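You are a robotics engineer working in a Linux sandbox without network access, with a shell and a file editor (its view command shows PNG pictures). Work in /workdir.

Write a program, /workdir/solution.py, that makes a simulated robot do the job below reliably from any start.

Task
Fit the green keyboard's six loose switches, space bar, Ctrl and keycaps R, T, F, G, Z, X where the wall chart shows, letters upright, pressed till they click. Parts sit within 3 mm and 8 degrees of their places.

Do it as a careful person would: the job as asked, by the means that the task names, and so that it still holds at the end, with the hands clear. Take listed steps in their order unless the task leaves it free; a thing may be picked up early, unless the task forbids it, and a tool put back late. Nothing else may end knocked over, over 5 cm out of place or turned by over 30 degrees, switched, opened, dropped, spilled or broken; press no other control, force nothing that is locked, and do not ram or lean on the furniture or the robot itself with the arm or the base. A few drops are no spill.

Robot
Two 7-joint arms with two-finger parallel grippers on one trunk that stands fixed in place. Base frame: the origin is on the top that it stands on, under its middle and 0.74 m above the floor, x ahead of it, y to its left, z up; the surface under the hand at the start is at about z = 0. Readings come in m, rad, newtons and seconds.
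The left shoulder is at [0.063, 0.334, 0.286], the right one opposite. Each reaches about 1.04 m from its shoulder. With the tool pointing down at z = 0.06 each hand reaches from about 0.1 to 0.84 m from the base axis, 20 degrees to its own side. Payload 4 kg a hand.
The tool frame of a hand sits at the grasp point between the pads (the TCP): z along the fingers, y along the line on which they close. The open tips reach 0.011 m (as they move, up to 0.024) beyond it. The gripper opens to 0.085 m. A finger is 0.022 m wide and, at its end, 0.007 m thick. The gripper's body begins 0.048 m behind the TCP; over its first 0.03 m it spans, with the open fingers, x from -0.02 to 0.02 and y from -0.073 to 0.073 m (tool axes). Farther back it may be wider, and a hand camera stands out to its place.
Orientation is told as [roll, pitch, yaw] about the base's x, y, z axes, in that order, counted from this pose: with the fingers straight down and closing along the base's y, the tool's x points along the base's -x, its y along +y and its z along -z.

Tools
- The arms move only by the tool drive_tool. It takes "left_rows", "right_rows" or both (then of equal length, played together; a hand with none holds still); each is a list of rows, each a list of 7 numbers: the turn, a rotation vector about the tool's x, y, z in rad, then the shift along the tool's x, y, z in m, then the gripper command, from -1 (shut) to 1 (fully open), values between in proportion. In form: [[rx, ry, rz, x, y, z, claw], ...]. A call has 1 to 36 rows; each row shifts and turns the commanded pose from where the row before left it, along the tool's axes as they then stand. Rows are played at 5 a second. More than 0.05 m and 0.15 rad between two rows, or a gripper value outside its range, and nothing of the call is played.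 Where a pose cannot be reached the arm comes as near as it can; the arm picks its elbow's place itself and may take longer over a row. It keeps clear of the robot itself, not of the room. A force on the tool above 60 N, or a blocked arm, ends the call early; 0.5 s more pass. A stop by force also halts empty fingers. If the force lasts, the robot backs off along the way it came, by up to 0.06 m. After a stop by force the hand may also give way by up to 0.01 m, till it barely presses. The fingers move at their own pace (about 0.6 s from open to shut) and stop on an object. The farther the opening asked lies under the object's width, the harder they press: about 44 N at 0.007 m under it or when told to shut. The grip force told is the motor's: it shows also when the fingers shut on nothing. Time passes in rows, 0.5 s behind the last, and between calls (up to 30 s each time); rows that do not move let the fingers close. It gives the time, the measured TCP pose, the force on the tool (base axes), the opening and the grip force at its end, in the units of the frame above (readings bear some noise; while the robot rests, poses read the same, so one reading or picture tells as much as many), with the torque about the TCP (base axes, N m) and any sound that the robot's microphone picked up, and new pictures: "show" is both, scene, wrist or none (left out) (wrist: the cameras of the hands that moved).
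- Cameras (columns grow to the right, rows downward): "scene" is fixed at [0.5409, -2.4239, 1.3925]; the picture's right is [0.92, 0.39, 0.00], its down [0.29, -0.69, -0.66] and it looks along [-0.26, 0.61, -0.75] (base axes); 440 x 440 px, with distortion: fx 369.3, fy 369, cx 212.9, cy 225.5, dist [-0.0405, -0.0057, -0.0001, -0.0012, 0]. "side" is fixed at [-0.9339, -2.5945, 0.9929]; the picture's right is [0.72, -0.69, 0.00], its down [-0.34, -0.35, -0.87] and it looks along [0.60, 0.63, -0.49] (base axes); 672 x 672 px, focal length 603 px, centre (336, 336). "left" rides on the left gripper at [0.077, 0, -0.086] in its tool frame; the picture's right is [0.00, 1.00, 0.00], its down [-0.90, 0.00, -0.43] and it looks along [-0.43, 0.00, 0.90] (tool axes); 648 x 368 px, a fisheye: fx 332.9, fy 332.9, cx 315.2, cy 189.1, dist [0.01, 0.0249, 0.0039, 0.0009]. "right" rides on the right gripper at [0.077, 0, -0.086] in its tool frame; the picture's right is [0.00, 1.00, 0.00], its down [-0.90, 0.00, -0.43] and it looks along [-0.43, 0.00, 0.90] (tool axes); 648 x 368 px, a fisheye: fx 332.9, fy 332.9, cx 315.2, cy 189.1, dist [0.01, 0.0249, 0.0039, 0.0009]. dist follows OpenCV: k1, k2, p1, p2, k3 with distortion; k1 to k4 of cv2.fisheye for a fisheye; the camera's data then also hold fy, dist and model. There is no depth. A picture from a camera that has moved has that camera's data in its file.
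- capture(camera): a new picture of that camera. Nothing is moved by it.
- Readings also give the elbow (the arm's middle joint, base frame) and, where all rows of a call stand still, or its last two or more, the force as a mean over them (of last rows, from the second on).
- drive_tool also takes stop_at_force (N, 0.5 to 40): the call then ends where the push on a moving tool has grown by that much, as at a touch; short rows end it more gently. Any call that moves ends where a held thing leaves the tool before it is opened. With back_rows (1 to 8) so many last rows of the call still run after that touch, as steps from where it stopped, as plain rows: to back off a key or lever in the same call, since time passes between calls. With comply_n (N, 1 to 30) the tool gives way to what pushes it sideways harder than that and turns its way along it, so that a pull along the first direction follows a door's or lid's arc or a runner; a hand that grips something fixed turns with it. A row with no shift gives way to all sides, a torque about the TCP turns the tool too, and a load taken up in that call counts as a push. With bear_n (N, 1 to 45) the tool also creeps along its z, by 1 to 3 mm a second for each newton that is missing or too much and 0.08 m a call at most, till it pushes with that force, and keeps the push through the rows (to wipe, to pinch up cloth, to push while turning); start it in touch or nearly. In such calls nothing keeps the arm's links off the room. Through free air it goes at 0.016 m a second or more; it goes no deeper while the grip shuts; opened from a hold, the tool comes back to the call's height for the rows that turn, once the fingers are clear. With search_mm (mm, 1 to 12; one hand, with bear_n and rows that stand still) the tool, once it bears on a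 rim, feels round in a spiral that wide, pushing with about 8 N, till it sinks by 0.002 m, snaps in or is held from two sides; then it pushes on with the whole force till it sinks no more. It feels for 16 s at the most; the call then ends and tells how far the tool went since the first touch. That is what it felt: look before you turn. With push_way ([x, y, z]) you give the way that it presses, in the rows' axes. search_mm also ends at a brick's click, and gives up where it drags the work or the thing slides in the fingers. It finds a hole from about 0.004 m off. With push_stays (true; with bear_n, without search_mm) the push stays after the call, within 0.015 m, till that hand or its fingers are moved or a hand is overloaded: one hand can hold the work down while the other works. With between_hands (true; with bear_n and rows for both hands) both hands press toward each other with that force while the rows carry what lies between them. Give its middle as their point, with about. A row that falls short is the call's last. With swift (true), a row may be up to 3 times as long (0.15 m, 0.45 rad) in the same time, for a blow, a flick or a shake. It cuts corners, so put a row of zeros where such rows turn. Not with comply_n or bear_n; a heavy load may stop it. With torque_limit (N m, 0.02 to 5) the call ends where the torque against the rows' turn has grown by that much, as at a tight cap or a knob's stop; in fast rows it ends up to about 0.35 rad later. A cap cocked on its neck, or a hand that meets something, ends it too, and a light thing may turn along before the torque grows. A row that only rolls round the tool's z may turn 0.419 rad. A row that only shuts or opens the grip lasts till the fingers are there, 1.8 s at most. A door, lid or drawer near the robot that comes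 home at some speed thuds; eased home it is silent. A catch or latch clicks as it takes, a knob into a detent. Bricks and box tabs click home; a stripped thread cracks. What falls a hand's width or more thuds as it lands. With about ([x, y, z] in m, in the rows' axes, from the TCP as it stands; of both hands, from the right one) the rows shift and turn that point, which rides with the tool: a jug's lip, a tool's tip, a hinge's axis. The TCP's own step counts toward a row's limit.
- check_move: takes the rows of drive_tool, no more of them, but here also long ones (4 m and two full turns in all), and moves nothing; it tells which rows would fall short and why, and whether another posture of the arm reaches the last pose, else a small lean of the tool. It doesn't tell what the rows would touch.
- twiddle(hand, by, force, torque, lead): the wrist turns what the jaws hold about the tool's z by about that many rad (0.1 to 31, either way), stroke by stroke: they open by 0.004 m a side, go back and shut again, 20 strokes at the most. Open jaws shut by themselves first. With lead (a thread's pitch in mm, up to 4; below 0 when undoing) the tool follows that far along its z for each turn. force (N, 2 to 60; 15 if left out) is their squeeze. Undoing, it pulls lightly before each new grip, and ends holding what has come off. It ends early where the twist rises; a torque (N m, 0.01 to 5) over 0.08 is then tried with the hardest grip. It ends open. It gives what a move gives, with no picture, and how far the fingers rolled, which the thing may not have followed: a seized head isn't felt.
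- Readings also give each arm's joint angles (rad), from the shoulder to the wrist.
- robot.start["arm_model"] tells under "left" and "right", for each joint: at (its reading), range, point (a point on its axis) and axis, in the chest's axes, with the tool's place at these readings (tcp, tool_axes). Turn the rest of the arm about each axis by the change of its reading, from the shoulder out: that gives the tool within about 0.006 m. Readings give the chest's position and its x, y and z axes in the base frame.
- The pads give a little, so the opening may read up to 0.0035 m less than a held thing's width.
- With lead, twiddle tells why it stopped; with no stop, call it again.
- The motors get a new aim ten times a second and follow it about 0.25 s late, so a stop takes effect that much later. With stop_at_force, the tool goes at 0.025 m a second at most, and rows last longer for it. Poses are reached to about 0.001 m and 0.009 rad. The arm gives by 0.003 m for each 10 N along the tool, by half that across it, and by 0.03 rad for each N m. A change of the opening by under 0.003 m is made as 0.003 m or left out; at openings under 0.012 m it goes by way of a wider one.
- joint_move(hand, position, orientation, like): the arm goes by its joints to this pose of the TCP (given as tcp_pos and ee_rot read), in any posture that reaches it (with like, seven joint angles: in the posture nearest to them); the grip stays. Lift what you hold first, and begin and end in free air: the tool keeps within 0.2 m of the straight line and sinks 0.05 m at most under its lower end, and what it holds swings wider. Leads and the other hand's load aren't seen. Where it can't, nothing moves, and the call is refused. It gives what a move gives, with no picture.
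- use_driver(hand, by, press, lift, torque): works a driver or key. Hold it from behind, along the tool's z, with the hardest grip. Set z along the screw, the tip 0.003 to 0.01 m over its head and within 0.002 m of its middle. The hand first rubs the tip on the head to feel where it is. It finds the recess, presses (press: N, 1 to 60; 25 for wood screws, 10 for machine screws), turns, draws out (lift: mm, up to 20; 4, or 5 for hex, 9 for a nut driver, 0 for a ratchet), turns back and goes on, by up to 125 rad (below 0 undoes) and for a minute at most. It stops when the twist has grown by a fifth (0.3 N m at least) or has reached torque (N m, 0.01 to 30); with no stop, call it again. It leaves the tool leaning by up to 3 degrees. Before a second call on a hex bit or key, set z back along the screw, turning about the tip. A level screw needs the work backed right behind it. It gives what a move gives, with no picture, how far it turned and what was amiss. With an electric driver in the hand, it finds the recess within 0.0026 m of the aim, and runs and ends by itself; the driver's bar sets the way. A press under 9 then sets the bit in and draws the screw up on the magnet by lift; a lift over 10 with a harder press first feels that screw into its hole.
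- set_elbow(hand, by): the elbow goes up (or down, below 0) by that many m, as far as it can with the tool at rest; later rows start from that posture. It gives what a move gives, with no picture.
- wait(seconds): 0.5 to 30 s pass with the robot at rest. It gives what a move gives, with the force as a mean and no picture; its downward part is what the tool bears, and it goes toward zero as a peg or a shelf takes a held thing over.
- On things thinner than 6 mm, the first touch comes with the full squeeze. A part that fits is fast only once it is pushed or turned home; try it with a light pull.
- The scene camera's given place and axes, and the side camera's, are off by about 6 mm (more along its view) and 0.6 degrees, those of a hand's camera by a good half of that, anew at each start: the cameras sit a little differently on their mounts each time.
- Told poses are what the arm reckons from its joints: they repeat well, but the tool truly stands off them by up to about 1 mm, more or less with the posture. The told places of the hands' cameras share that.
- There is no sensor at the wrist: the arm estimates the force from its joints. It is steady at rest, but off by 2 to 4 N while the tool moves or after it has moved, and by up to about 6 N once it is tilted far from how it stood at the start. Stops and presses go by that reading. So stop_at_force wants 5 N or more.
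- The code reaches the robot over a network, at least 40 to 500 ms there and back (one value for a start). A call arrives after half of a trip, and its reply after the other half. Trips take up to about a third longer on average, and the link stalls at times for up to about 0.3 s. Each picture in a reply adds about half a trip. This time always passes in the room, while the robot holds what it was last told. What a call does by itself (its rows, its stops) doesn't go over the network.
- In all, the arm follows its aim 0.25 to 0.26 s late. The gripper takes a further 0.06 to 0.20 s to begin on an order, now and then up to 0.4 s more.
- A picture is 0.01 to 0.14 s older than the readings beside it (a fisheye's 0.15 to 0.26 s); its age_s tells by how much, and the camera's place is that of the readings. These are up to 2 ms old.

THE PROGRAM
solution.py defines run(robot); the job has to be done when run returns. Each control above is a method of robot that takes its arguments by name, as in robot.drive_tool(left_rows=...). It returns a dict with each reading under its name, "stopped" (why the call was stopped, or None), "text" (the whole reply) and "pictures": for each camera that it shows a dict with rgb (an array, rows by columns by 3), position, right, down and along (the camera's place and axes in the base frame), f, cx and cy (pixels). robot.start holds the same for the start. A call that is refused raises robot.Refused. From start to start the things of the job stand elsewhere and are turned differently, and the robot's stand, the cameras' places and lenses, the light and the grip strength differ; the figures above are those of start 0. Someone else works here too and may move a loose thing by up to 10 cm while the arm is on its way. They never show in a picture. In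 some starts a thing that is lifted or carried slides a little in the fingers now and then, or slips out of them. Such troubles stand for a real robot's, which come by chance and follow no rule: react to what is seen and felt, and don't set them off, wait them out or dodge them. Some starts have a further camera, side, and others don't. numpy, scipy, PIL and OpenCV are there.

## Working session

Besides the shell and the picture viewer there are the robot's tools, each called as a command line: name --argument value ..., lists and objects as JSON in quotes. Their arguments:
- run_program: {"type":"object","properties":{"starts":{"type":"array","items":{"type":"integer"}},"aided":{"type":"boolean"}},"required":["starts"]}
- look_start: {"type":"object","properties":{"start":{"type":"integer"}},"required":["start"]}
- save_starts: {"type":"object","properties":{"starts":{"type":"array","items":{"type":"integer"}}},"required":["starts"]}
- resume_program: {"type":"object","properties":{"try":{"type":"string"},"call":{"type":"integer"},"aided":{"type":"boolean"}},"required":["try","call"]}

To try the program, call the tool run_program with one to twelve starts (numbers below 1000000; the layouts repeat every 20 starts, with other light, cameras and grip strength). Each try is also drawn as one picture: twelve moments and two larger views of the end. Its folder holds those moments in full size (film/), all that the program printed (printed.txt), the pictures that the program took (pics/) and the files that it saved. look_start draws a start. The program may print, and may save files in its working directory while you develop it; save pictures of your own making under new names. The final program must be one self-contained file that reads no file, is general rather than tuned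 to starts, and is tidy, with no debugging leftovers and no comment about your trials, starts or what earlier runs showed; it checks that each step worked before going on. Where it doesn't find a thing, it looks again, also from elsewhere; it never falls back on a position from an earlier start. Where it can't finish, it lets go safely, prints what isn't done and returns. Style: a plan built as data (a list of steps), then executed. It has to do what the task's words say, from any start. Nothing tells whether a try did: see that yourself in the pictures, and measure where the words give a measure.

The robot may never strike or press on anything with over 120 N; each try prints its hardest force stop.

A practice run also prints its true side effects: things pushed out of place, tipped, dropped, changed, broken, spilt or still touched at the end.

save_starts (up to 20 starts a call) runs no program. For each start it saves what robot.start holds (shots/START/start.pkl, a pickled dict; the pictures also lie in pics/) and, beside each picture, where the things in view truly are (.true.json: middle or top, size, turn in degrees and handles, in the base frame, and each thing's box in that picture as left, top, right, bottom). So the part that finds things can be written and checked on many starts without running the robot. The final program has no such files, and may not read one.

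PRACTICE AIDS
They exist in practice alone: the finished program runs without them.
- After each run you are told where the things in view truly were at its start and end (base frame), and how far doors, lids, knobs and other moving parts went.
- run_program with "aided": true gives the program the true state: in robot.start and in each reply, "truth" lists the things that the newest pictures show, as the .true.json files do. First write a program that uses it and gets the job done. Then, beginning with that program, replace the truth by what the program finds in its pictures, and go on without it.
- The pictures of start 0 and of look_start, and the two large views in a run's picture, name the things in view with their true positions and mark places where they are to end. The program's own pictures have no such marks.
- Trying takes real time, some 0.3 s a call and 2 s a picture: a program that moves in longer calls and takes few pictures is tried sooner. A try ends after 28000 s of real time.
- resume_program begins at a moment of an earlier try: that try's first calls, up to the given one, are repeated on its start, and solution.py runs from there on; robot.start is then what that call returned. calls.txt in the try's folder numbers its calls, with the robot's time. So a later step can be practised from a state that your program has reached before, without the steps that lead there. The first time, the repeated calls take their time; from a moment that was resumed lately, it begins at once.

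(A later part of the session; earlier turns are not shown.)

```bash
cd /workdir; cat src/e_grasps.py src/g_plan.py
```

```text
# ---------------------------------------------------------------- grasps

PAD_HALF = 11 * MM
# A finger's underside: how far out from the pad's face, how far up from the tip.
FINGER = np.array([(0, 0), (3.6, 0), (7.3, 0), (7.3, 3), (7.3, 6), (10, 6), (13, 6), (13, 12)]) * MM
JAW_PLAY = 1.8 * MM
CAGE_DEPTH = 1.8 * MM
HOP = 2.8 * MM * UP                          # lifts fingers that pinch a part over its neighbours
ENOUGH_ROOM = 0.8 * MM                       # between the fingers and anything else
LEANS = (-0.45, 0.85)                        # most that the hand leans near the table, to the camera's side and back


@dataclass
class Box:
    """Something that the fingers have to keep clear of."""
    top: np.ndarray
    yaw: float
    half: tuple

    def clearance(self, points):
        own = (points - self.top) @ spin(self.yaw)
        return np.maximum((np.abs(own[..., :2]) - self.half).max(-1), own[..., 2] + 0.7 * MM)

    def covers(self, points, margin=MM):
        return np.all(np.abs((points - self.top) @ spin(self.yaw))[..., :2] < np.add(self.half, margin), -1)


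def part_box(part):
    stem = (STEM - HOUSING) * UP if part.kind in COLOURS else 0
    return [Box(part.top, part.yaw, SHAPES[part.kind].foot), Box(part.top + stem, part.yaw, (2 * MM, 2 * MM))]


def tray_boxes(tray):
    """A tray's floor and its four walls."""
    length, width = SHAPES["tray"].foot
    wall = 2 * MM
    return [Box(at_height(tray.top, TRAY_FLOOR), tray.yaw, (length, width))] + [
        Box(tray.top + spin(tray.yaw) @ np.multiply(side, shift), tray.yaw, half) for side in (-1, 1)
        for shift, half in (([length + wall, 0, 0], (wall, width + 2 * wall)),
                            ([0, width + wall, 0], (length + 2 * wall, wall)))]


def facing_wall(tray, point):
    """The way from a tray's middle to the wall that faces a point."""
    length, width = SHAPES["tray"].top
    walls = np.array([[length, 0, 0], [-length, 0, 0], [0, width, 0], [0, -width, 0]]) @ spin(tray.yaw).T
    return max(walls, key=lambda wall: (point - tray.top - wall) @ wall / np.linalg.norm(wall))


def keyboard_boxes(keyboard, point, reach=0.06):
    """The keyboard's plate and rim, and what is fitted to it near a point."""
    def box(place, height, half):
        return Box(keyboard.to_base(at_height(place, height)), keyboard.yaw, half)

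    middle, half = (RIM_OUTER + RIM_INNER) / 2, (RIM_OUTER - RIM_INNER) / 2
    boxes = [box((0, 0), 0, RIM_OUTER)]
    for side in (-1, 1):
        boxes += [box((side * middle[0], 0), RIM, (half[0], RIM_OUTER[1])),
                  box((0, side * middle[1]), RIM, (RIM_OUTER[0], half[1]))]
    for name in set(KEYS) - keyboard.sockets:
        if name in keyboard.caps:
            boxes.append(box(KEYS[name], CAP_TOP, SHAPES.get(name, KEYCAP).foot))
        elif apart(keyboard.key(name), point) < reach:
            boxes += [box(KEYS[name], HOUSING, SWITCH.foot), box(KEYS[name], STEM, (2 * MM, 2 * MM))]
    return boxes


def ground(points, boxes, margin=MM):
    """Height of the highest box under each point; 0 is the table."""
    height = np.zeros(points.shape[:-1])
    for box in boxes:
        height = np.maximum(height, box.covers(points, margin) * box.top[2])
    return height


def least_clearance(points, boxes, ways):
    """How near some points come to the boxes when they are shifted by each of the ways."""
    return np.min([box.clearance(points + ways[..., None, :]).min(-1) for box in boxes], 0)


def body_clearance(part, boxes, ways=0 * UP):
    shape = SHAPES[part.kind]
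    ring = outline(*shape.foot, 9)[0] @ spin(part.yaw).T
    return least_clearance(part.top + ring - (shape.height - 3 * MM) * UP, boxes, ways)


@dataclass
class Grasp:
    tip: np.ndarray
    turn: np.ndarray
    top: np.ndarray                          # of the part
    width: float                             # of the part between the jaws
    opening: float                           # on the way in

    def clearance(self, boxes, ways=0 * UP):
        own = np.array([[x, side * (self.opening / 2 + out), -up] for x in np.linspace(-PAD_HALF, PAD_HALF, 11)
                        for side in (-1, 1) for out, up in FINGER])
        return least_clearance(self.tip + own @ attitude(*self.turn).T, boxes, ways)


def width_across(part, yaw):
    """The part's width between jaws at a yaw that is square to it."""
    return 2 * SHAPES[part.kind].foot[int(abs(np.cos(yaw - part.yaw)) > 0.7)]


def rolled_grasp(part, yaw, roll, depth, offset):
    """A grasp from above with the higher finger `depth` down the part's side."""
    width, axes = width_across(part, yaw), attitude(yaw, 0, roll)
    rise = width * abs(np.sin(roll))
    slant = (depth + rise) * np.tan(roll)
    tip = part.top + axes @ [offset, -slant / 2, depth + rise / 2]
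    opening = width * np.cos(roll) + abs(slant) + 2 * JAW_PLAY
    return Grasp(tip, np.array([yaw, 0, roll]), part.top, width, opening)


def plan_grasp(part, yaws, boxes):
    """The best grasp on an upright part from straight above; each yaw comes with a cost."""
    options = []
    for (yaw, cost), depth, offset in product(yaws, SHAPES[part.kind].grip, np.array([0, 2.5, -2.5, 5, -5]) * MM):
        grasp = rolled_grasp(part, yaw, 0.0, depth, offset)
        room = min(grasp.clearance(boxes), 1.2 * MM)
        options.append((room > ENOUGH_ROOM, (4 * room + 0.8 * depth - 0.15 * abs(offset)) / MM - cost, grasp))
    return max(options, key=lambda option: option[:2])[2]


def plan_drag(part, yaws, boxes, square):
    """How to cage a part by its top edges and draw it off a wall, turning it to the yaw `square`.

    Gives the grasp on the way in, the level one that pinches the part afterwards, and the part as it then stands.
    """
    def room(grasp, most=1.2 * MM):
        return min(grasp.clearance(boxes), most) / MM

    turn, options = wrap(square - part.yaw, np.pi / 2), []
    for (yaw, cost), side in product(yaws, (-1, 1)):
        fit, roll, offset = max(
            (4 * room(rolled_grasp(part, yaw, roll, CAGE_DEPTH, offset)) - 0.15 * abs(offset) / MM - 3 * abs(roll),
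             roll, offset) for roll in side * np.array([0, 0.07, 0.12, 0.17]) for offset in np.arange(-4, 5) * 2.5 * MM)
        entry = rolled_grasp(part, yaw, roll, CAGE_DEPTH, offset)
        for way in np.arange(15) * MM:
            moved = replace(part, top=part.top - side * way * spin(yaw + turn)[:, 1], yaw=part.yaw + turn)
            if room(entry) < -1 or way and body_clearance(moved, boxes) < 0:
                break
            pinch = replace(rolled_grasp(moved, yaw + turn, 0.0, CAGE_DEPTH, offset), opening=entry.width + MM)
            if pinch.clearance(boxes) > ENOUGH_ROOM:
                options.append((fit + room(pinch, 2 * MM) - 0.5 * cost - 0.05 * way / MM, (entry, pinch, moved)))
    return max(options, key=lambda option: option[0], default=(0, None))[1]


def plan_shift(part, pinch, yaws, boxes):
    """The way by which a pinched part comes to where the fingers can go deep down its sides; None if there is none."""
    ways, depth = patch(0 * UP, part.yaw, 11 * MM, 11 * MM, MM).reshape(-1, 3), SHAPES[part.kind].grip[1]
    room = np.min([np.max([rolled_grasp(part, yaw, 0.0, depth, 0).clearance(boxes, ways) for yaw, _ in yaws], 0),
                   replace(pinch, opening=pinch.width + 4 * MM).clearance(boxes, ways + HOP) + 0.5 * MM,
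                   body_clearance(part, boxes, ways)], 0)
    best = np.argmax(np.minimum(room, 3 * MM) - 0.03 * np.linalg.norm(ways, axis=1))
    return ways[best] if room[best] > ENOUGH_ROOM + 0.4 * MM else None


def leaned_tip(point, yaw, lean):
    """Where the fingertips go to take a part off the table with the hand leaning about the closing line."""
    side = np.sign(lean)
    corner = at_height(point, 1.8 * MM) + side * 4 * MM * spin(yaw)[:, 0]
    return corner + side * PAD_HALF * attitude(yaw, lean)[:, 0]


def plan_fetch(part, least_lean):
    """The least leaning grasp that the arm can reach on a part very near its shoulder or very far from it."""
    quarters = (1, 3) if part.kind == "Space" else range(4)
    yaws = [wrap(part.yaw + quarter * np.pi / 2) - turns for quarter in quarters for turns in (0, 2 * np.pi)]
    for lean, yaw in product(sorted(np.linspace(*LEANS, 28), key=abs), yaws):
        tip, turn, width = leaned_tip(part.top, yaw, lean), np.array([yaw, lean, 0]), width_across(part, yaw)
        if least_lean < abs(lean) and within_reach(tip, turn):
            return Grasp(tip, turn, part.top, width, width + 12 * MM)
    raise Trouble(f"the {part.kind} is out of reach")


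def plan_salvage(lump, boxes, favoured):
    """A wide grasp from above on a part that lies anyhow, as deep as its surroundings allow."""
    options = []
    for askew in np.arange(-5 * np.pi / 2, np.pi, np.pi / 12):
        yaw, width = lump.yaw + askew, 2 * np.abs([np.sin(askew), np.cos(askew)]) @ lump.half
        if width > 34 * MM or not within_reach(lump.top, yaw):
            continue
        cost = 5 * MM * abs(wrap(askew, np.pi / 2)) + 0.5 * MM * abs(yaw - favoured)
        for spare, offset in product(np.array([6, 10, 16]) * MM, np.arange(-9, 10, 3) * MM):
            middle, half = lump.top + offset * spin(yaw)[:, 0], (width + spare) / 2
            swept = patch(middle, yaw, half + FINGER[:, 0].max(), PAD_HALF, MM)
            out = np.abs((swept - middle) @ spin(yaw)[:, 1])
            under = ground(swept, boxes) - np.where(out > half + 7.3 * MM, 6 * MM, 0)
            lowest = under[out > width / 2 - 2 * MM].max() + 1.2 * MM
            merit = min(lump.top[2] - lowest, 8 * MM) + 0.2 * spare - 0.25 * abs(offset) - cost
            options.append((merit, Grasp(at_height(middle, lowest), full_turn(yaw), lump.top, width, width + spare)))
    if not options:
        raise Trouble("the part lies out of reach")
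    return max(options, key=lambda option: option[0])[1]


# ---------------------------------------------------------------- the plan

PATIENCE = 3500                              # seconds, after which no step is tried a second time


@dataclass(eq=False)
class Step:
    name: str
    action: Callable
    arguments: tuple = ()
    tries: int = 3


def attempt(job, step):
    """Try a step until it works or its tries are used up; tells whether it worked."""
    for _ in range(step.tries):
        try:
            step.action(job, *step.arguments)
            return True
        except (Trouble, ValueError, cv2.error) as trouble:
            note('TROUBLE', trouble, mm(job.arm.tip), '' if isinstance(trouble, Trouble) else __import__('traceback').format_exc())  # dbg
            print(f"{step.name}: {str(trouble).split(';')[0]}")
            with suppress(Trouble):
                job.free_hand()
            if isinstance(trouble, Impasse) or job.arm.reply["time"] > PATIENCE:
                break
    return False


def execute(job, plan, rounds=1):
    """Take the steps in turn, then again those that failed; gives the steps left undone."""
    for _ in range(rounds):
        plan = [step for step in plan if not attempt(job, step)]
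    return plan


def run(robot):
    job = Job(robot)
    preparation = [Step("park the left hand", Job.park_left_hand),
                   Step("read the wall chart", Job.read_chart),
                   Step("study the table", Job.study_table, tries=4)]
    undone = execute(job, preparation)
    if job.chart and preparation[-1] not in undone:
        switches = [Errand(colour, key) for key, colour in job.chart.items()]
        keycaps = [Errand(key, key) for key in ("Space", "Ctrl", *LETTERS)]
        groups = [[Step(f"fit the {errand}", Job.fit, (errand,), tries=5) for errand in errands]
                  for errands in (switches, keycaps)]
        groups = SELECT(job, groups)  # dbg
        undone = execute(job, [step for group in groups for step in execute(job, group, rounds=2)], rounds=2)
        checks = [Step(f"check the {step.arguments[0]}", Job.check, step.arguments, tries=2)
                  for group in groups for step in group if step not in undone]
        checks = CHECKS(checks)  # dbg
        undone += execute(job, checks)
    else:
        undone.append(Step("fit the parts", Job.fit))
    undone += execute(job, [Step("move the hand clear", Job.withdraw)])
    print("Not done: " + "; ".join(step.name for step in undone) if undone else "All parts are fitted.")
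```

```bash
cd /workdir; sed -n 283,535p src/f_job.py
```

```text
    def pick_up(self):
        """Take the errand's part, after bringing it within reach and making room for the fingers."""
        kind = self.errand.kind
        for enough in ENOUGH_ROOM * np.array([1, 1, 0.6, 0.3, 0]):
            part, view = self.find(kind)
            if not within_reach(part.top, bearing(part.top) - np.pi):
                tray = self.note_tray(view, part.top)
                self.draw_nearer(tray) if tray else self.fetch(part)
                continue
            boxes, square = self.surroundings(view, part.top)
            part.top = view.on_level(part.top, ground(part.top, boxes) + SHAPES[kind].height)
            if kind in COLOURS:
                part.yaw = square + wrap(part.yaw - square, np.pi / 2)
            grasp = plan_grasp(part, self.grasp_yaws(part), boxes)
            note(' pick', kind, 'turn', np.degrees(grasp.turn[0] - part.yaw).round(), 'clear', mm(grasp.clearance(boxes)), mm(grasp.tip - part.top))  # dbg
            if grasp.clearance(boxes) > enough:
                return self.take(part, grasp)
            self.make_room(part, boxes, square)
        raise Impasse(f"the fingers find no room around the {kind}")

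    def make_room(self, part, boxes, square):
        """Move an upright part from where it is hemmed in: by a few mm if that will do, else to the bare table."""
        arm, drag = self.arm, plan_drag(part, self.grasp_yaws(part), boxes, square)
        if not drag:
            self.take_over(part)
            return self.note_part(self.salvage(Lump(part.kind, part.top, part.yaw, half=SHAPES[part.kind].foot), boxes))
        entry, pinch, moved = drag
        way = plan_shift(moved, pinch, self.grasp_yaws(moved), boxes)
        note(' drag', np.degrees(entry.turn - [part.yaw, 0, 0]).round(), 'clear', mm([entry.clearance(boxes), pinch.clearance(boxes)]), mm(entry.tip - part.top), mm(pinch.top - entry.top), way is not None and mm(way))  # dbg
        if way is None:
            spot = self.bare_spot(part.kind, part.top, lambda spot: within_reach(spot, pinch.turn))
            way = at_height(spot, SHAPES[part.kind].height) - moved.top
        tip = self.draw_clear(part, entry, pinch)
        if np.linalg.norm(way) < 20 * MM:
            arm.move(tip + HOP, step=2 * MM, rest=0)
            arm.move(tip + HOP + way, step=3 * MM)
            self.let_go()
        else:
            self.errand.lifted = True
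            self.set_down(tip + way, pinch.turn)
        self.note_part(replace(moved, top=moved.top + way))

    def take_over(self, part):
        """From here on the part may be moved."""
        self.loose = [other for other in self.loose if other is not part]
        self.errand.place = part.top

    def go_in(self, part, pose):
        """Look at a part and touch it, then let the fingers down its sides; gives how far it is off the plan."""
        arm, yaw = self.arm, pose.turn[0]
        self.errand.quarters.append(round((yaw - part.yaw) / (np.pi / 2)) % 4)
        view = arm.look(arm.travel(part.top + 30 * MM * UP, yaw))
        again = self.recognise(view, part, 3 * MM) if part.kind != "Space" else part
        if not again:
            raise Trouble(f"the {part.kind} is no longer where it was")
        self.take_over(part)
        along = spin(yaw)[:, 0]
        height = self.touch(again.top + (pose.tip - part.top) @ along * along)
        if abs(height - part.top[2]) > 1.9 * MM:
            note(' felt', mm(height - part.top[2]))  # dbg
            raise Trouble(f"the {part.kind} is not felt where it was seen")
        shift = (view.on_level(again.top, height) if part.kind != "Space" else at_height(part.top, height)) - part.top
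        start = pose.tip + shift - (pose.top[2] - pose.tip[2] + 3 * MM) * attitude(*pose.turn)[:, 2]
        arm.move(start + 2 * MM * UP, rest=0)
        arm.set_jaws(pose.opening)
        arm.move(start + 2 * MM * UP, pose.turn, rest=2)
        arm.settle(start)
        clear = arm.lower_to(pose.tip + shift)
        note('  in', mm(shift), mm(arm.axes.T @ (arm.tip - pose.tip - shift)), arm.read("contact_force")[2])  # dbg
        if not clear:
            raise Trouble("something is in the fingers' way")
        return shift

    def take(self, part, grasp):
        """Squeeze a part and lift it a little; checks that it is between the jaws."""
        arm = self.arm
        shift = self.go_in(part, grasp)
        grasp = replace(grasp, tip=grasp.tip + shift, top=grasp.top + shift)
        arm.jaws(grasp.opening - 3 * MM, 2)
        arm.jaws(grasp.width - 3 * MM, 3)
        note('  shut', mm(arm.axes.T @ (arm.tip - grasp.tip)), mm(arm.opening), arm.read("grip_force"))  # dbg
        if abs(arm.opening - grasp.width) > 1.5 * MM or not arm.grips():
            raise Trouble("the jaws did not close on the part")
        self.taken_at, self.errand.lifted, self.errand.placed = grasp, True, False
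        self.hold = Hold(part.kind, arm.axes.T @ (grasp.top - arm.tip), part.yaw - grasp.turn[0])
        arm.move(grasp.tip + 8 * MM * UP, step=4 * MM, rest=0)

    def draw_clear(self, part, entry, pinch):
        """Cage a part by its top edges, slide it away from a wall and pinch it; gives the fingertips' place."""
        arm = self.arm
        shift = self.go_in(part, entry)
        if arm.tip[2] > entry.tip[2] + shift[2] + 0.2 * MM:      # resting on the wall, the fingers would drag it along
            resting = arm.tip[2]
            arm.move(entry.tip + shift + 3 * MM * UP)
            arm.lower_to(at_height(entry.tip + shift, resting + 0.3 * MM))
            note('  eased', mm(arm.tip[2] - resting))  # dbg
        arm.jaws(entry.opening - 3 * MM, 2)
        tip = pinch.tip + shift
        arm.move(at_height(tip, arm.aim[2] - arm.trim[2]), [pinch.turn[0], *entry.turn[1:]], step=MM, rest=0)
        arm.move(tip, pinch.turn)
        arm.jaws(pinch.width - 3 * MM, 3)
        note('  pinch', mm(arm.axes.T @ (arm.tip - tip)), mm(arm.opening), arm.read("grip_force"), arm.read("contact_force"))  # dbg
        if not arm.grips():
            raise Trouble("the jaws did not close on the part")
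        self.taken_at = replace(pinch, tip=tip, top=pinch.top + shift)
        return tip

    # ------------------------------------------------------------ moving parts about on the table

    def grab(self, grasp, height=SAFE_HEIGHT):
        """Take hold of something whose place and width are only roughly known, and lift it a little."""
        arm = self.arm
        arm.set_jaws(grasp.opening)
        above = at_height(grasp.tip, max(grasp.tip[2], grasp.top[2]) + 10 * MM)
        arm.play(arm.travel(above, grasp.turn, max(height, above[2])), 0)
        arm.settle(above, tolerance=0.6 * MM)
        arm.feel_down(grasp.tip[2])
        held = arm.squeeze()
        note('  grab', mm(arm.tip - grasp.tip), np.degrees(grasp.turn).round(), mm(grasp.opening), mm(arm.opening), held)  # dbg
        if not held:
            raise Trouble("the jaws closed on nothing")
        self.taken_at, self.errand.lifted, self.errand.placed = replace(grasp, tip=arm.tip), True, False
        arm.move(arm.aim + 6 * MM * UP, step=4 * MM, rest=0)

    def set_down(self, tip, turn, height=SAFE_HEIGHT):
        """Let what the jaws hold down until it rests; `tip` is as low as the fingertips may go."""
        arm = self.arm
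        above = at_height(tip, min(height, tip[2] + 16 * MM))
        arm.play(arm.travel(above, turn, height), 0)
        arm.settle(above, tolerance=0.6 * MM)
        arm.feel_down(tip[2])
        note('  down', mm(arm.tip - tip), arm.grips())  # dbg
        self.let_go(5 * MM)

    def let_go(self, spare=4 * MM):
        self.errand.place, self.taken_at = self.arm.tip, None
        self.arm.jaws(self.arm.opening + spare)
        self.arm.move(self.arm.aim + 12 * MM * UP, step=5 * MM, rest=0)

    def slide_tray(self, tray, wall, way):
        """Slide a tray by one of its walls, outward or (below 0) inward."""
        arm, outward = self.arm, wall / np.linalg.norm(wall)
        tip = tray.top + wall - 1.5 * MM * outward - 3.2 * MM * UP
        yaw = wrap(np.arctan2(outward[1], outward[0]), np.pi) - np.pi / 2
        arm.set_jaws(10 * MM)
        arm.play(arm.travel(tip + 8 * MM * UP, yaw), 0)
        arm.settle(tip + 6 * MM * UP, tolerance=0.6 * MM)
        if not arm.lower_to(tip):
            raise Trouble("the fingers do not get astride the tray's wall")
        self.tray_leeway -= abs(way)
        for thing in [part for part in self.loose if self.tray_at(part.top) is tray] + [tray]:
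            thing.top = thing.top + way * outward
        note(' tray', mm(tip), mm(way * outward), round(yaw, 2))  # dbg
        arm.move(tip + (way + np.sign(way) * 3.5 * MM) * outward, step=2 * MM, rest=0)
        arm.move(tip + way * outward, step=2 * MM, rest=0)
        arm.move(arm.aim + 12 * MM * UP, step=4 * MM, rest=0)

    def draw_nearer(self, tray):
        """Slide a tray until its parts are within reach; it may not go far."""
        wall = facing_wall(tray, SHOULDER)
        inside = [part.top for part in self.loose if self.tray_at(part.top) is tray]
        for way in np.arange(5 * MM, self.tray_leeway, MM):
            if all(stretch(top + way * wall / np.linalg.norm(wall)) < REACH[1] - 7 * MM for top in inside):
                return self.slide_tray(tray, wall, way)
        raise Trouble("the tray is out of reach")

    def fetch(self, part):
        """Move a part from where the hand has to lean to reach it to where it can come straight down."""
        grasp = plan_fetch(part, 0.1 + 0.1 * (self.errand.tries % 4))
        lead = grasp.tip - at_height(part.top, 0)
        spot = self.bare_spot(part.kind, part.top, lambda spot: within_reach(spot + lead, grasp.turn))
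        note(' fetch', mm(part.top), np.degrees(grasp.turn).round(), mm(spot))  # dbg
        self.take_over(part)
        self.grab(grasp)
        self.set_down(spot + lead, grasp.turn, grasp.tip[2] + (16 * MM if stretch(part.top) < 0.3 else SAFE_HEIGHT))
        self.note_part(replace(part, top=at_height(spot, part.top[2])))

    def stand_up(self, spot):
        """Roll a part on the bare table over one edge after another until it stands upright; gives the part."""
        kind = self.errand.kind
        forward = bearing(spot) - 1.25       # the yaw at which the wrist can lean farthest
        onward = forward - np.pi / 2         # where a roll leaves the side that lay below
        for _ in range(ROLLS):
            view = self.look_down_on(spot, lowest=0.09 if kind == "Space" else SAFE_HEIGHT)
            middle, yaw, oblong, pale_side = lump_on_table(view, spot, self.tints)
            self.errand.place = top = view.on_level(middle, SHAPES[kind].height)
            note('  lump', mm(middle), round(yaw, 2), mm(oblong), pale_side and round(pale_side, 2))  # dbg
            part = self.upright_part(view, Part(kind, top, yaw))
            if part:
                return part
            if kind == "Space":
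                break
            if kind in COLOURS:              # on its side it shows its pale top; on its head it is tipped sideways
                heading = forward if pale_side is None else pale_side
                heading += wrap(yaw - heading, np.pi / 2)
            else:
                heading = onward + wrap(yaw - onward, np.pi if oblong > 3 * MM else np.pi / 2)
            yaw = onward + wrap(heading - onward, np.pi)
            leaned = np.array([forward, LEANS[1], 0])
            self.grab(Grasp(at_height(middle, 2 * MM), full_turn(yaw), top, 0, 32 * MM), 25 * MM)
            self.set_down(at_height(spot, 2 * MM), forward - np.pi * (np.cos(yaw - heading) < 0), 8 * MM)
            self.grab(Grasp(leaned_tip(spot, forward, LEANS[1]), leaned, top, 0, 28 * MM), 32 * MM)
            self.set_down(leaned_tip(spot, onward, LEANS[0]), [onward, LEANS[0], 0], 20 * MM)
        raise Trouble(f"the {kind} does not come to stand upright")

    # ------------------------------------------------------------ getting a fallen part back

    def scan(self, middle):
        """Look at a place from several sides; gives what may be the errand's part there."""
        arm = self.arm
        views = [self.look_down_on(middle, lowest=SCAN_HEIGHT)]
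        yaw = arm.turn[0]
        views += [arm.look(arm.rows(tip, yaw, 0.03)) for tip in arm.aim + SWEEP @ spin(yaw).T if within_reach(tip, yaw)]
        for tray in [tray for tray in self.trays if apart(tray.top, middle) < 0.12]:
            self.note_tray(min(views, key=lambda view: apart(view.tip - OVERHEAD, tray.top)), tray.top)
        for part in self.loose:
            shown = [view for view in views if view.shows(part.top) and apart(view.place, part.top) < 0.12]
            again = next(filter(None, (self.recognise(view, part, 8 * MM) for view in shown)), part)
            part.top, part.yaw = again.top, again.yaw
        boxes = self.boxes_around(middle)
        SAVE_SCAN(self, middle, views, boxes)  # dbg
        lumps = find_lumps(views, middle, self.errand.kind, boxes, self.tints)
        return [lump for lump in lumps if not self.is_foreign(lump)]

    def is_foreign(self, lump):
        """Whether a lump lies where the first survey saw neither the job's things nor bare table."""
        rgb, seen = mosaic(self.overview, patch(at_height(lump.top, 7 * MM), 0, 5 * MM, 5 * MM, MM))
        return np.mean(seen & is_table(rgb, self.tints)) < 0.7 and not ground(lump.top, self.own_boxes, 12 * MM)

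    def retrieve(self, extent):
        """Seek a part that has been touched or dropped in so many places, and stand it upright off the keyboard."""
        errand, lumps = self.errand, []
        lost_at = self.keyboard.centre if errand.place is None else errand.place

        def likelihood(lump):
            return lump.score / (1 + (apart(lump.top, lost_at) / 0.15) ** 2)

        places = [lost_at + [0.12 * row, 0.17 * column, 0] for row, column in product(range(2, -3, -1), range(-3, 4))]
        places = [place for place in sorted(places, key=lambda place: apart(place, lost_at))
                  if 0.12 < place[0] < 0.55 and place[1] > -0.36 and viewpoint(place, 0, SCAN_HEIGHT)][:extent]
        for place in places:
            for lump in self.scan(place):
                lump.score *= 0.75 ** sum(apart(lump.top, other) < 8 * MM for other in errand.groped)
                lumps += [lump] * (lump.score > 0.16)
            lumps.sort(key=likelihood)
            note(' lumps', mm(place, 0), [(mm(lump.top, 0).tolist(), round(lump.score, 2)) for lump in lumps[::-1][:4]], STRAYS(self))  # dbg
            while lumps and (likelihood(lumps[-1]) > 0.3 or place is places[-1]):
                lump = lumps.pop()
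                lumps = [other for other in lumps if apart(other.top, lump.top) > lump.half[1]]
                part = self.recover(lump)
                self.note_part(part)
                if part.kind == errand.kind:
                    return
```

```bash
cd /workdir; cat src/a_core.py; cat src/exlib.py src/ex_drop.py
```

```text
"""Fit the loose switches and keycaps to the keyboard as the wall chart shows.

The right hand does the work and its camera does the measuring; the left hand is
parked.  Lengths are in metres and angles in radians, in the robot's base frame.
"""
from contextlib import suppress
from dataclasses import dataclass, field, replace
from itertools import cycle, product
from typing import Callable

import cv2
import numpy as np
from scipy import ndimage
from scipy.optimize import least_squares
from scipy.spatial import KDTree
from scipy.spatial.transform import Rotation

MM = 0.001
UP = np.array([0.0, 0.0, 1.0])
DOWN = np.diag([-1.0, 1.0, -1.0])
TIP = 24 * MM                                # fingertips beyond the TCP, jaws nearly shut
WRIST = 0.334                                # from the wrist to the fingertips
SHOULDER = np.array([0.063, -0.334, 0.286])  # the right one
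REACH = (0.258, 0.715)                       # of the wrist from the shoulder, with the elbow free of its stops
OPEN_PLACE = np.array([0.42, -0.18, 0.1])    # where the right hand can turn every way
SAFE_HEIGHT = 50 * MM                        # of the fingertips; whatever they hold clears the keycaps
CAMERA_MOUNT = np.array([0.077, 0.0, -0.086])
CAMERA_AXES = Rotation.from_rotvec([0, -0.4445, 0]).as_matrix() @ np.array(
    [[0.0, -1.0, 0.0], [1.0, 0.0, 0.0], [0.0, 0.0, 1.0]])


class Trouble(Exception):
    """A step did not work out."""


class Impasse(Trouble):
    """A step cannot work out as things stand; it may once other parts are out of the way."""


def spin(yaw):
    c, s = np.cos(yaw), np.sin(yaw)
    return np.array([[c, -s, 0.0], [s, c, 0.0], [0.0, 0.0, 1.0]])


def attitude(yaw=0.0, pitch=0.0, roll=0.0):
    """Tool axes for an orientation as the robot tells it."""
    return Rotation.from_euler("xyz", [roll, pitch, yaw]).as_matrix() @ DOWN


def full_turn(turn):
    """[yaw, lean, roll] of a turn that may be given as a yaw alone."""
    return np.array([turn, 0.0, 0.0] if np.isscalar(turn) else turn, float)


def wrap(angle, period=2 * np.pi):
    return (angle + period / 2) % period - period / 2


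def at_height(point, z):
    return np.array([point[0], point[1], z])


def apart(a, b):
    """Distance of two points as seen from above."""
    return float(np.hypot(a[0] - b[0], a[1] - b[1]))


def bearing(point):
    """Direction of a point from the right shoulder."""
    return float(np.arctan2(*(point - SHOULDER)[1::-1]))


def wrist_allows(point, yaw):
    """Whether the right wrist has that yaw in its range at a point."""
    return -5.7 < yaw - bearing(point) < -0.3


def stretch(tip, turn=0.0):
    """How far the right wrist is from its shoulder in a pose."""
    return np.linalg.norm(tip - WRIST * attitude(*full_turn(turn))[:, 2] - SHOULDER)


def within_reach(tip, turn):
    """Whether the right arm can stretch, fold and twist for a pose, with its camera clear of the left arm's foot."""
    axes = attitude(*full_turn(turn))
    return (REACH[0] < stretch(tip, turn) < REACH[1] and wrist_allows(tip - WRIST * axes[:, 2], full_turn(turn)[0])
            and apart(tip + axes @ CAMERA_MOUNT, SHOULDER * [1, -1, 1]) > 0.085)


# ---------------------------------------------------------------- pictures

class View:
    """A picture of a hand's fisheye camera, with the camera's pose."""

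    GRIPPER = np.array([[262, 208], [364, 208], [398, 262], [470, 300], [535, 368],
                        [90, 368], [155, 300], [228, 262]], np.int32)

    def __init__(self, picture, mount_error=np.zeros(6)):
        self.picture = picture
        self.rgb = picture["rgb"].astype(np.float32)
        axes = np.column_stack([picture["right"], picture["down"], picture["along"]])
        self.told_axes = Rotation.from_matrix(axes).as_matrix()
        self.told_place = np.array(picture["position"])
        self.tool_axes = self.told_axes @ CAMERA_AXES.T
        self.tcp = self.told_place - self.tool_axes @ CAMERA_MOUNT
        self.tip = self.tcp + TIP * self.tool_axes[:, 2]
        self.yaw = np.arctan2(-self.tool_axes[0, 1], self.tool_axes[1, 1])
        self.free = np.zeros(self.rgb.shape[:2], np.uint8)
        self.free[3:-3, 3:-3] = 1
        cv2.fillPoly(self.free, [self.GRIPPER], 0)
        self.correct(mount_error)

    def correct(self, mount_error):
        self.axes = self.told_axes @ Rotation.from_rotvec(mount_error[3:]).as_matrix()
        self.place = self.told_place + self.told_axes @ mount_error[:3]
        return self

    def project(self, points):
        pic, k = self.picture, self.picture["dist"]
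        local = (points - self.place) @ self.axes
        radius = np.hypot(local[..., 0], local[..., 1]) + 1e-12
        angle = np.arctan2(radius, local[..., 2])
        a2 = angle * angle
        scale = angle * (1 + a2 * (k[0] + a2 * (k[1] + a2 * (k[2] + a2 * k[3])))) / radius
        return np.stack([pic["f"] * local[..., 0] * scale + pic["cx"],
                         pic["fy"] * local[..., 1] * scale + pic["cy"]], -1)

    def on_level(self, point, z):
        """The point at height z that is seen in line with the given one."""
        ray = point - self.place
        return self.place + ray * (z - self.place[2]) / ray[..., 2:]

    def sample(self, points):
        """Colours at a 2-D array of points."""
        pixels = self.project(points).astype(np.float32)
        return np.maximum(cv2.remap(self.rgb, pixels, None, cv2.INTER_CUBIC), 0)

    def shows(self, points):
        """Which points lie in the picture and clear of the gripper."""
        pixels = np.rint(self.project(points)).astype(int)
        rows, columns = self.free.shape
        return self.free[np.clip(pixels[..., 1], 0, rows - 1),
                         np.clip(pixels[..., 0], 0, columns - 1)] > 0


def patch(centre, yaw, half_width, half_height, step):
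    """Grid of points on a level plane; the yaw's direction is up in it."""
    across, along = (np.arange(-round(h / step), round(h / step) + 1) * step
                     for h in (half_width, half_height))
    axes = spin(yaw)
    return centre - across[None, :, None] * axes[:, 1] - along[:, None, None] * axes[:, 0]


# ---------------------------------------------------------------- motion

class Arm:
    """Moves one hand's fingertips to absolute poses: a point and [yaw, lean, roll]."""

    def __init__(self, robot, side):
        self.robot, self.side = robot, side
        self.mount_error = np.zeros(6)
        self.claw, self.turn = 1.0, np.zeros(3)
        self.heard = ""
        self.reply = robot.start
        self.offset, self.looks = np.zeros(3), 0      # from the told TCP to the camera's idea of it
        self.resync()

    def read(self, name):
        return np.array(self.reply[f"{self.side}_{name}"])

    @property
    def axes(self):
        return attitude(*self.read("ee_rot")[::-1])

    @property
    def tip(self):
        """Where the fingertips are, in the frame of the camera's told poses."""
        return self.read("tcp_pos") + self.offset + TIP * self.axes[:, 2]

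    @property
    def opening(self):
        return float(self.read("opening"))

    def resync(self):
        """Take the measured pose as the commanded one."""
        self.aim, self.trim = self.tip, np.zeros(3)
        self.turn = self.turn + wrap(self.read("ee_rot")[::-1] - self.turn)

    def row(self, start, end):
        before, after = attitude(*start[3:]), attitude(*end[3:])
        turn = Rotation.from_matrix(before.T @ after).as_rotvec()
        shift = before.T @ (end[:3] - start[:3] - TIP * (after - before)[:, 2])
        return [*map(float, turn), *map(float, shift), self.claw]

    def rows(self, tip, turn=None, step=0.04):
        """Rows that take the fingertips along a straight line; a turn may be a yaw alone."""
        start = np.array([*self.aim, *self.turn])
        self.aim, self.turn = tip + self.trim, self.turn if turn is None else full_turn(turn)
        way = np.array([*self.aim, *self.turn]) - start
        count = int(np.ceil(max(np.linalg.norm(way[:3]) / step, np.linalg.norm(way[3:]) / 0.13, 1e-6)))
        return [self.row(start + way * k / count, start + way * (k + 1) / count) for k in range(count)]

    def call(self, control, **arguments):
        try:
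            self.reply = control(**arguments)
        except self.robot.Refused as refusal:
            self.resync()
            raise Trouble(f"a move was refused: {refusal}") from None
        self.heard += " ".join(line for line in self.reply["text"].splitlines() if line.startswith("heard"))
        trace(self)  # dbg
        if self.reply["stopped"] or "out of reach" in self.reply["text"]:
            self.resync()
            raise Trouble(f"the {self.side} arm stopped: {self.reply['stopped'] or 'a pose is out of its reach'}")

    def play(self, rows, rest=1, **options):
        rows = rows + [[0.0] * 6 + [self.claw]] * rest
        for first in range(0, len(rows), 36):
            self.call(self.robot.drive_tool, **{self.side + "_rows": rows[first:first + 36]},
                      **(options if first + 36 >= len(rows) else {}))

    def move(self, tip, turn=None, step=0.04, rest=1):
        self.play(self.rows(tip, turn, step), rest)

    def set_jaws(self, width):
        """Ask for an opening; the next rows carry the order."""
        self.claw = float(np.clip(width / 0.0425 - 1, -1, 1))

    def jaws(self, width, rest=3):
        self.set_jaws(width)
        self.play([], rest)

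    def settle(self, tip, turn=None, tolerance=0.25 * MM, tries=4):
        """Move to a point in free air and take out what the joints' friction leaves."""
        self.move(tip, turn, step=0.01)
        for _ in range(tries):
            error = tip - self.tip
            if np.linalg.norm(error) < tolerance:
                break
            self.trim = np.clip(self.trim + 0.7 * error, -1.5 * MM, 1.5 * MM)
            self.move(tip)

    def lower_to(self, tip):
        """Creep down to a point without overshooting it; tells whether it is reached."""
        self.move(tip + 0.6 * MM * UP, step=1.5 * MM)
        for _ in range(5):
            short = self.tip[2] - tip[2]
            if short < 0.15 * MM:
                break
            self.move(self.aim - self.trim - min(short, 0.5 * MM) * UP)
        return self.tip[2] < tip[2] + 0.7 * MM

    def feel_down(self, lowest):
        """From rest in free air, go down in small steps until the fingertips stop following."""
        lag = self.tip[2] - self.aim[2]
        for _ in range(20):
            if self.tip[2] < lowest + 0.4 * MM:
                break
            self.move(self.aim - self.trim - min(self.tip[2] - lowest, 1.8 * MM) * UP)
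            if self.tip[2] - self.aim[2] > lag + 1.6 * MM:
                return self.move(at_height(self.aim - self.trim, self.tip[2] - lag - self.trim[2] + 0.3 * MM))

    def squeeze(self):
        """Shut the jaws in small steps until they hold something; tells whether that is as thick as a part."""
        for width in np.arange(self.opening - 3.5 * MM, 5 * MM, -3.5 * MM):
            self.jaws(width, 2)
            if self.grips():
                self.jaws(self.opening - 3 * MM, 2)
                break
        return self.grips() and self.opening > 8 * MM

    def grips(self):
        """Whether the jaws are kept open by something between them."""
        return self.read("grip_force") > 8 and self.opening > (self.claw + 1) * 0.0425 + 0.8 * MM

    def travel(self, tip, turn, height=SAFE_HEIGHT):
        """Rows that go up, across at a safe height and down; round about, if the straight way is out of reach."""
        self.trim = np.zeros(3)
        rows = self.rows(at_height(self.aim, height), step=0.015) if self.aim[2] < height - MM else []
        over, turn = at_height(tip, max(height, tip[2])), full_turn(turn)
        way = np.linspace([*self.aim, *self.turn], [*over, *turn], 12)
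        reached = [within_reach(pose[:3], pose[3:]) for pose in way]
        if reached[0] and reached[-1] and not all(reached):
            note('  detour', mm(self.aim), mm(over), self.turn.round(2), turn.round(2))  # dbg
            rows += self.rows(at_height(self.aim, max(self.aim[2], SAFE_HEIGHT)), step=0.015)
            for step in (self.turn, self.turn[0], turn[0], turn):
                rows += self.rows(OPEN_PLACE, step, 0.03)
            rows += self.rows(at_height(over, max(over[2], SAFE_HEIGHT)), step=0.03)
        rows += self.rows(over, turn, 0.03)
        return rows + (self.rows(tip, step=0.015) if tip[2] < height else [])

    def look(self, rows=()):
        """Play rows that end in free air, and take a picture."""
        self.play(list(rows), 2, show="wrist")
        view = View(self.reply["pictures"][self.side], self.mount_error)
        self.looks += 1
        change = (view.tcp - self.read("tcp_pos") - self.offset) / self.looks
        self.offset, self.aim = self.offset + change, self.aim + change
        twist = wrap(self.read("ee_rot")[::-1] - self.turn)
        if np.linalg.norm(twist) > 0.012:
            note('off turn', twist.round(3))  # dbg
            self.turn = self.turn + 0.6 * twist
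        if np.linalg.norm(self.aim - self.tip) > 2 * MM:
            self.aim, self.trim = self.tip, np.zeros(3)
        return view

    def keep_elbow_up(self):
        if self.read("elbow")[2] < 0.43 and stretch(self.tip) < 0.66:
            note('elbow', self.read("elbow"))  # dbg
            self.move(at_height(self.aim, max(self.aim[2], SAFE_HEIGHT + 0.02)), step=0.015)
            self.call(self.robot.set_elbow, hand=self.side, by=0.15)
            note('elbow', self.read("elbow"), mm(self.aim - self.tip))  # dbg
def mm(x,d=1): return np.round(np.array(x)*1e3,d)
LOG=[]
def note(*a):
    LOG.append(f'#{PICS[0]} '+' '.join(map(str,a))); open('log.txt','w').write('\n'.join(LOG)+'\n')
PICS=[-1]
_look=Arm.look
def _counted(self,rows=()):
    v=_look(self,rows); PICS[0]+=1; return v
Arm.look=_counted
TRACE=[]
def trace(arm):
    if arm.side!='right': return
    odd=[l[:200] for l in arm.reply['text'].splitlines() if not l.startswith(('right joints','head','left','right_','chest','time','heard','picture'))]
    TRACE.append(f"{arm.reply['time']} #{PICS[0]} tip {mm(arm.tip)} turn {np.round(arm.turn,2)} el {np.round(arm.read('elbow'),2)} q {np.round(arm.read('joint angles'),2)} w {mm(arm.opening)} {odd or ''}")
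    if len(TRACE)%10==0 or odd: open('trace.txt','w').write('\n'.join(TRACE)+'\n')
def T(job,near,r=0.035):
    return [(t['name'][:5],mm(t['centre'],0).tolist(),t.get('yaw'),t.get('tilt')) for t in job.arm.reply.get('truth',[]) if t.get('tilt') is not None and apart(t['centre'],near)<r]

def SELECT(job,g): return g
def CHECKS(c): return c
def DROP(job): pass
def MISPLACE(job,tip,yaw): return tip,yaw
def MAY_NUDGE(job): return True
import pickle
SCANS=[]
def STRAYS(job):
    return [(t['name'][:5],mm(t['centre'],0).tolist(),t.get('tilt')) for t in job.arm.reply.get('truth',[]) if t.get('tilt') is not None and ('key switch' in t['name'] or ' keycap' in t['name'] or 'space' in t['name'])
            and all(apart(t['centre'],p.top)>0.006 for p in job.loose) and not any(apart(t['centre'],job.keyboard.key(n))<0.004 and t['centre'][2]<0.0295 for n in set(KEYS)-job.keyboard.sockets)]
def SAVE_SCAN(job,middle,views,boxes):
    SCANS.append(dict(kind=job.errand.kind,middle=middle,pics=list(range(PICS[0]-len(views)+1,PICS[0]+1)),boxes=[(b.top,b.yaw,b.half) for b in boxes],tints=job.tints,truth=STRAYS(job)))
    pickle.dump(SCANS,open('scans.pkl','wb'))
PATIENCE=2000
RNG=[None]
def rng(job):
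    if RNG[0] is None: RNG[0]=np.random.default_rng(int(abs(job.arm.mount_error[0])*1e9))
    return RNG[0]
def SELECT(job,groups):
    plan=groups[0]+groups[1]
    r=rng(job); sw=[plan[i] for i in sorted(r.choice(6,3,replace=False))]; le=[plan[8]]+[plan[9+i] for i in sorted(r.choice(5,3,replace=False))]
    green=plan[6+r.integers(2)]
    for s in [le[0],sw[0],le[1],green,sw[1],le[2],sw[2],le[3]]:
        s.arguments[0].drop=True
        if job.arm.reply['time']<1400:
            u=execute(job,[s]); note('RESULT',s.name,'FAILED' if u else 'ok',s.arguments[0].tries)
    return []
def CHECKS(c): return []
def DROP(job):
    e=job.errand; arm=job.arm
    if getattr(e,'drop',False):
        e.drop=False; r=rng(job); f=min(1,r.uniform(0.05,1.3))
        tip=job.keyboard.key(e.key,job.carry_height(e.key)); turn=job.keyboard.yaw+wrap(-job.hold.yaw+np.pi-0.5)-np.pi+0.5
        if e.kind=='Space': turn=arm.turn[0]+wrap(turn-arm.turn[0],np.pi)
        if f==1: tip=tip+np.array([*r.uniform(-0.008,0.008,2),0])
        rows=arm.travel(at_height(arm.aim+(tip-arm.aim)*f,tip[2]),arm.turn[0]+(turn-arm.turn[0])*f,tip[2])
        arm.set_jaws(arm.opening+6*MM)
        for row in rows[-1:]: row[6]=arm.claw
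        try: arm.play(rows,2)
        finally: note('DROPPED',round(f,2),mm(arm.tip))
        raise Trouble('dropped')
```

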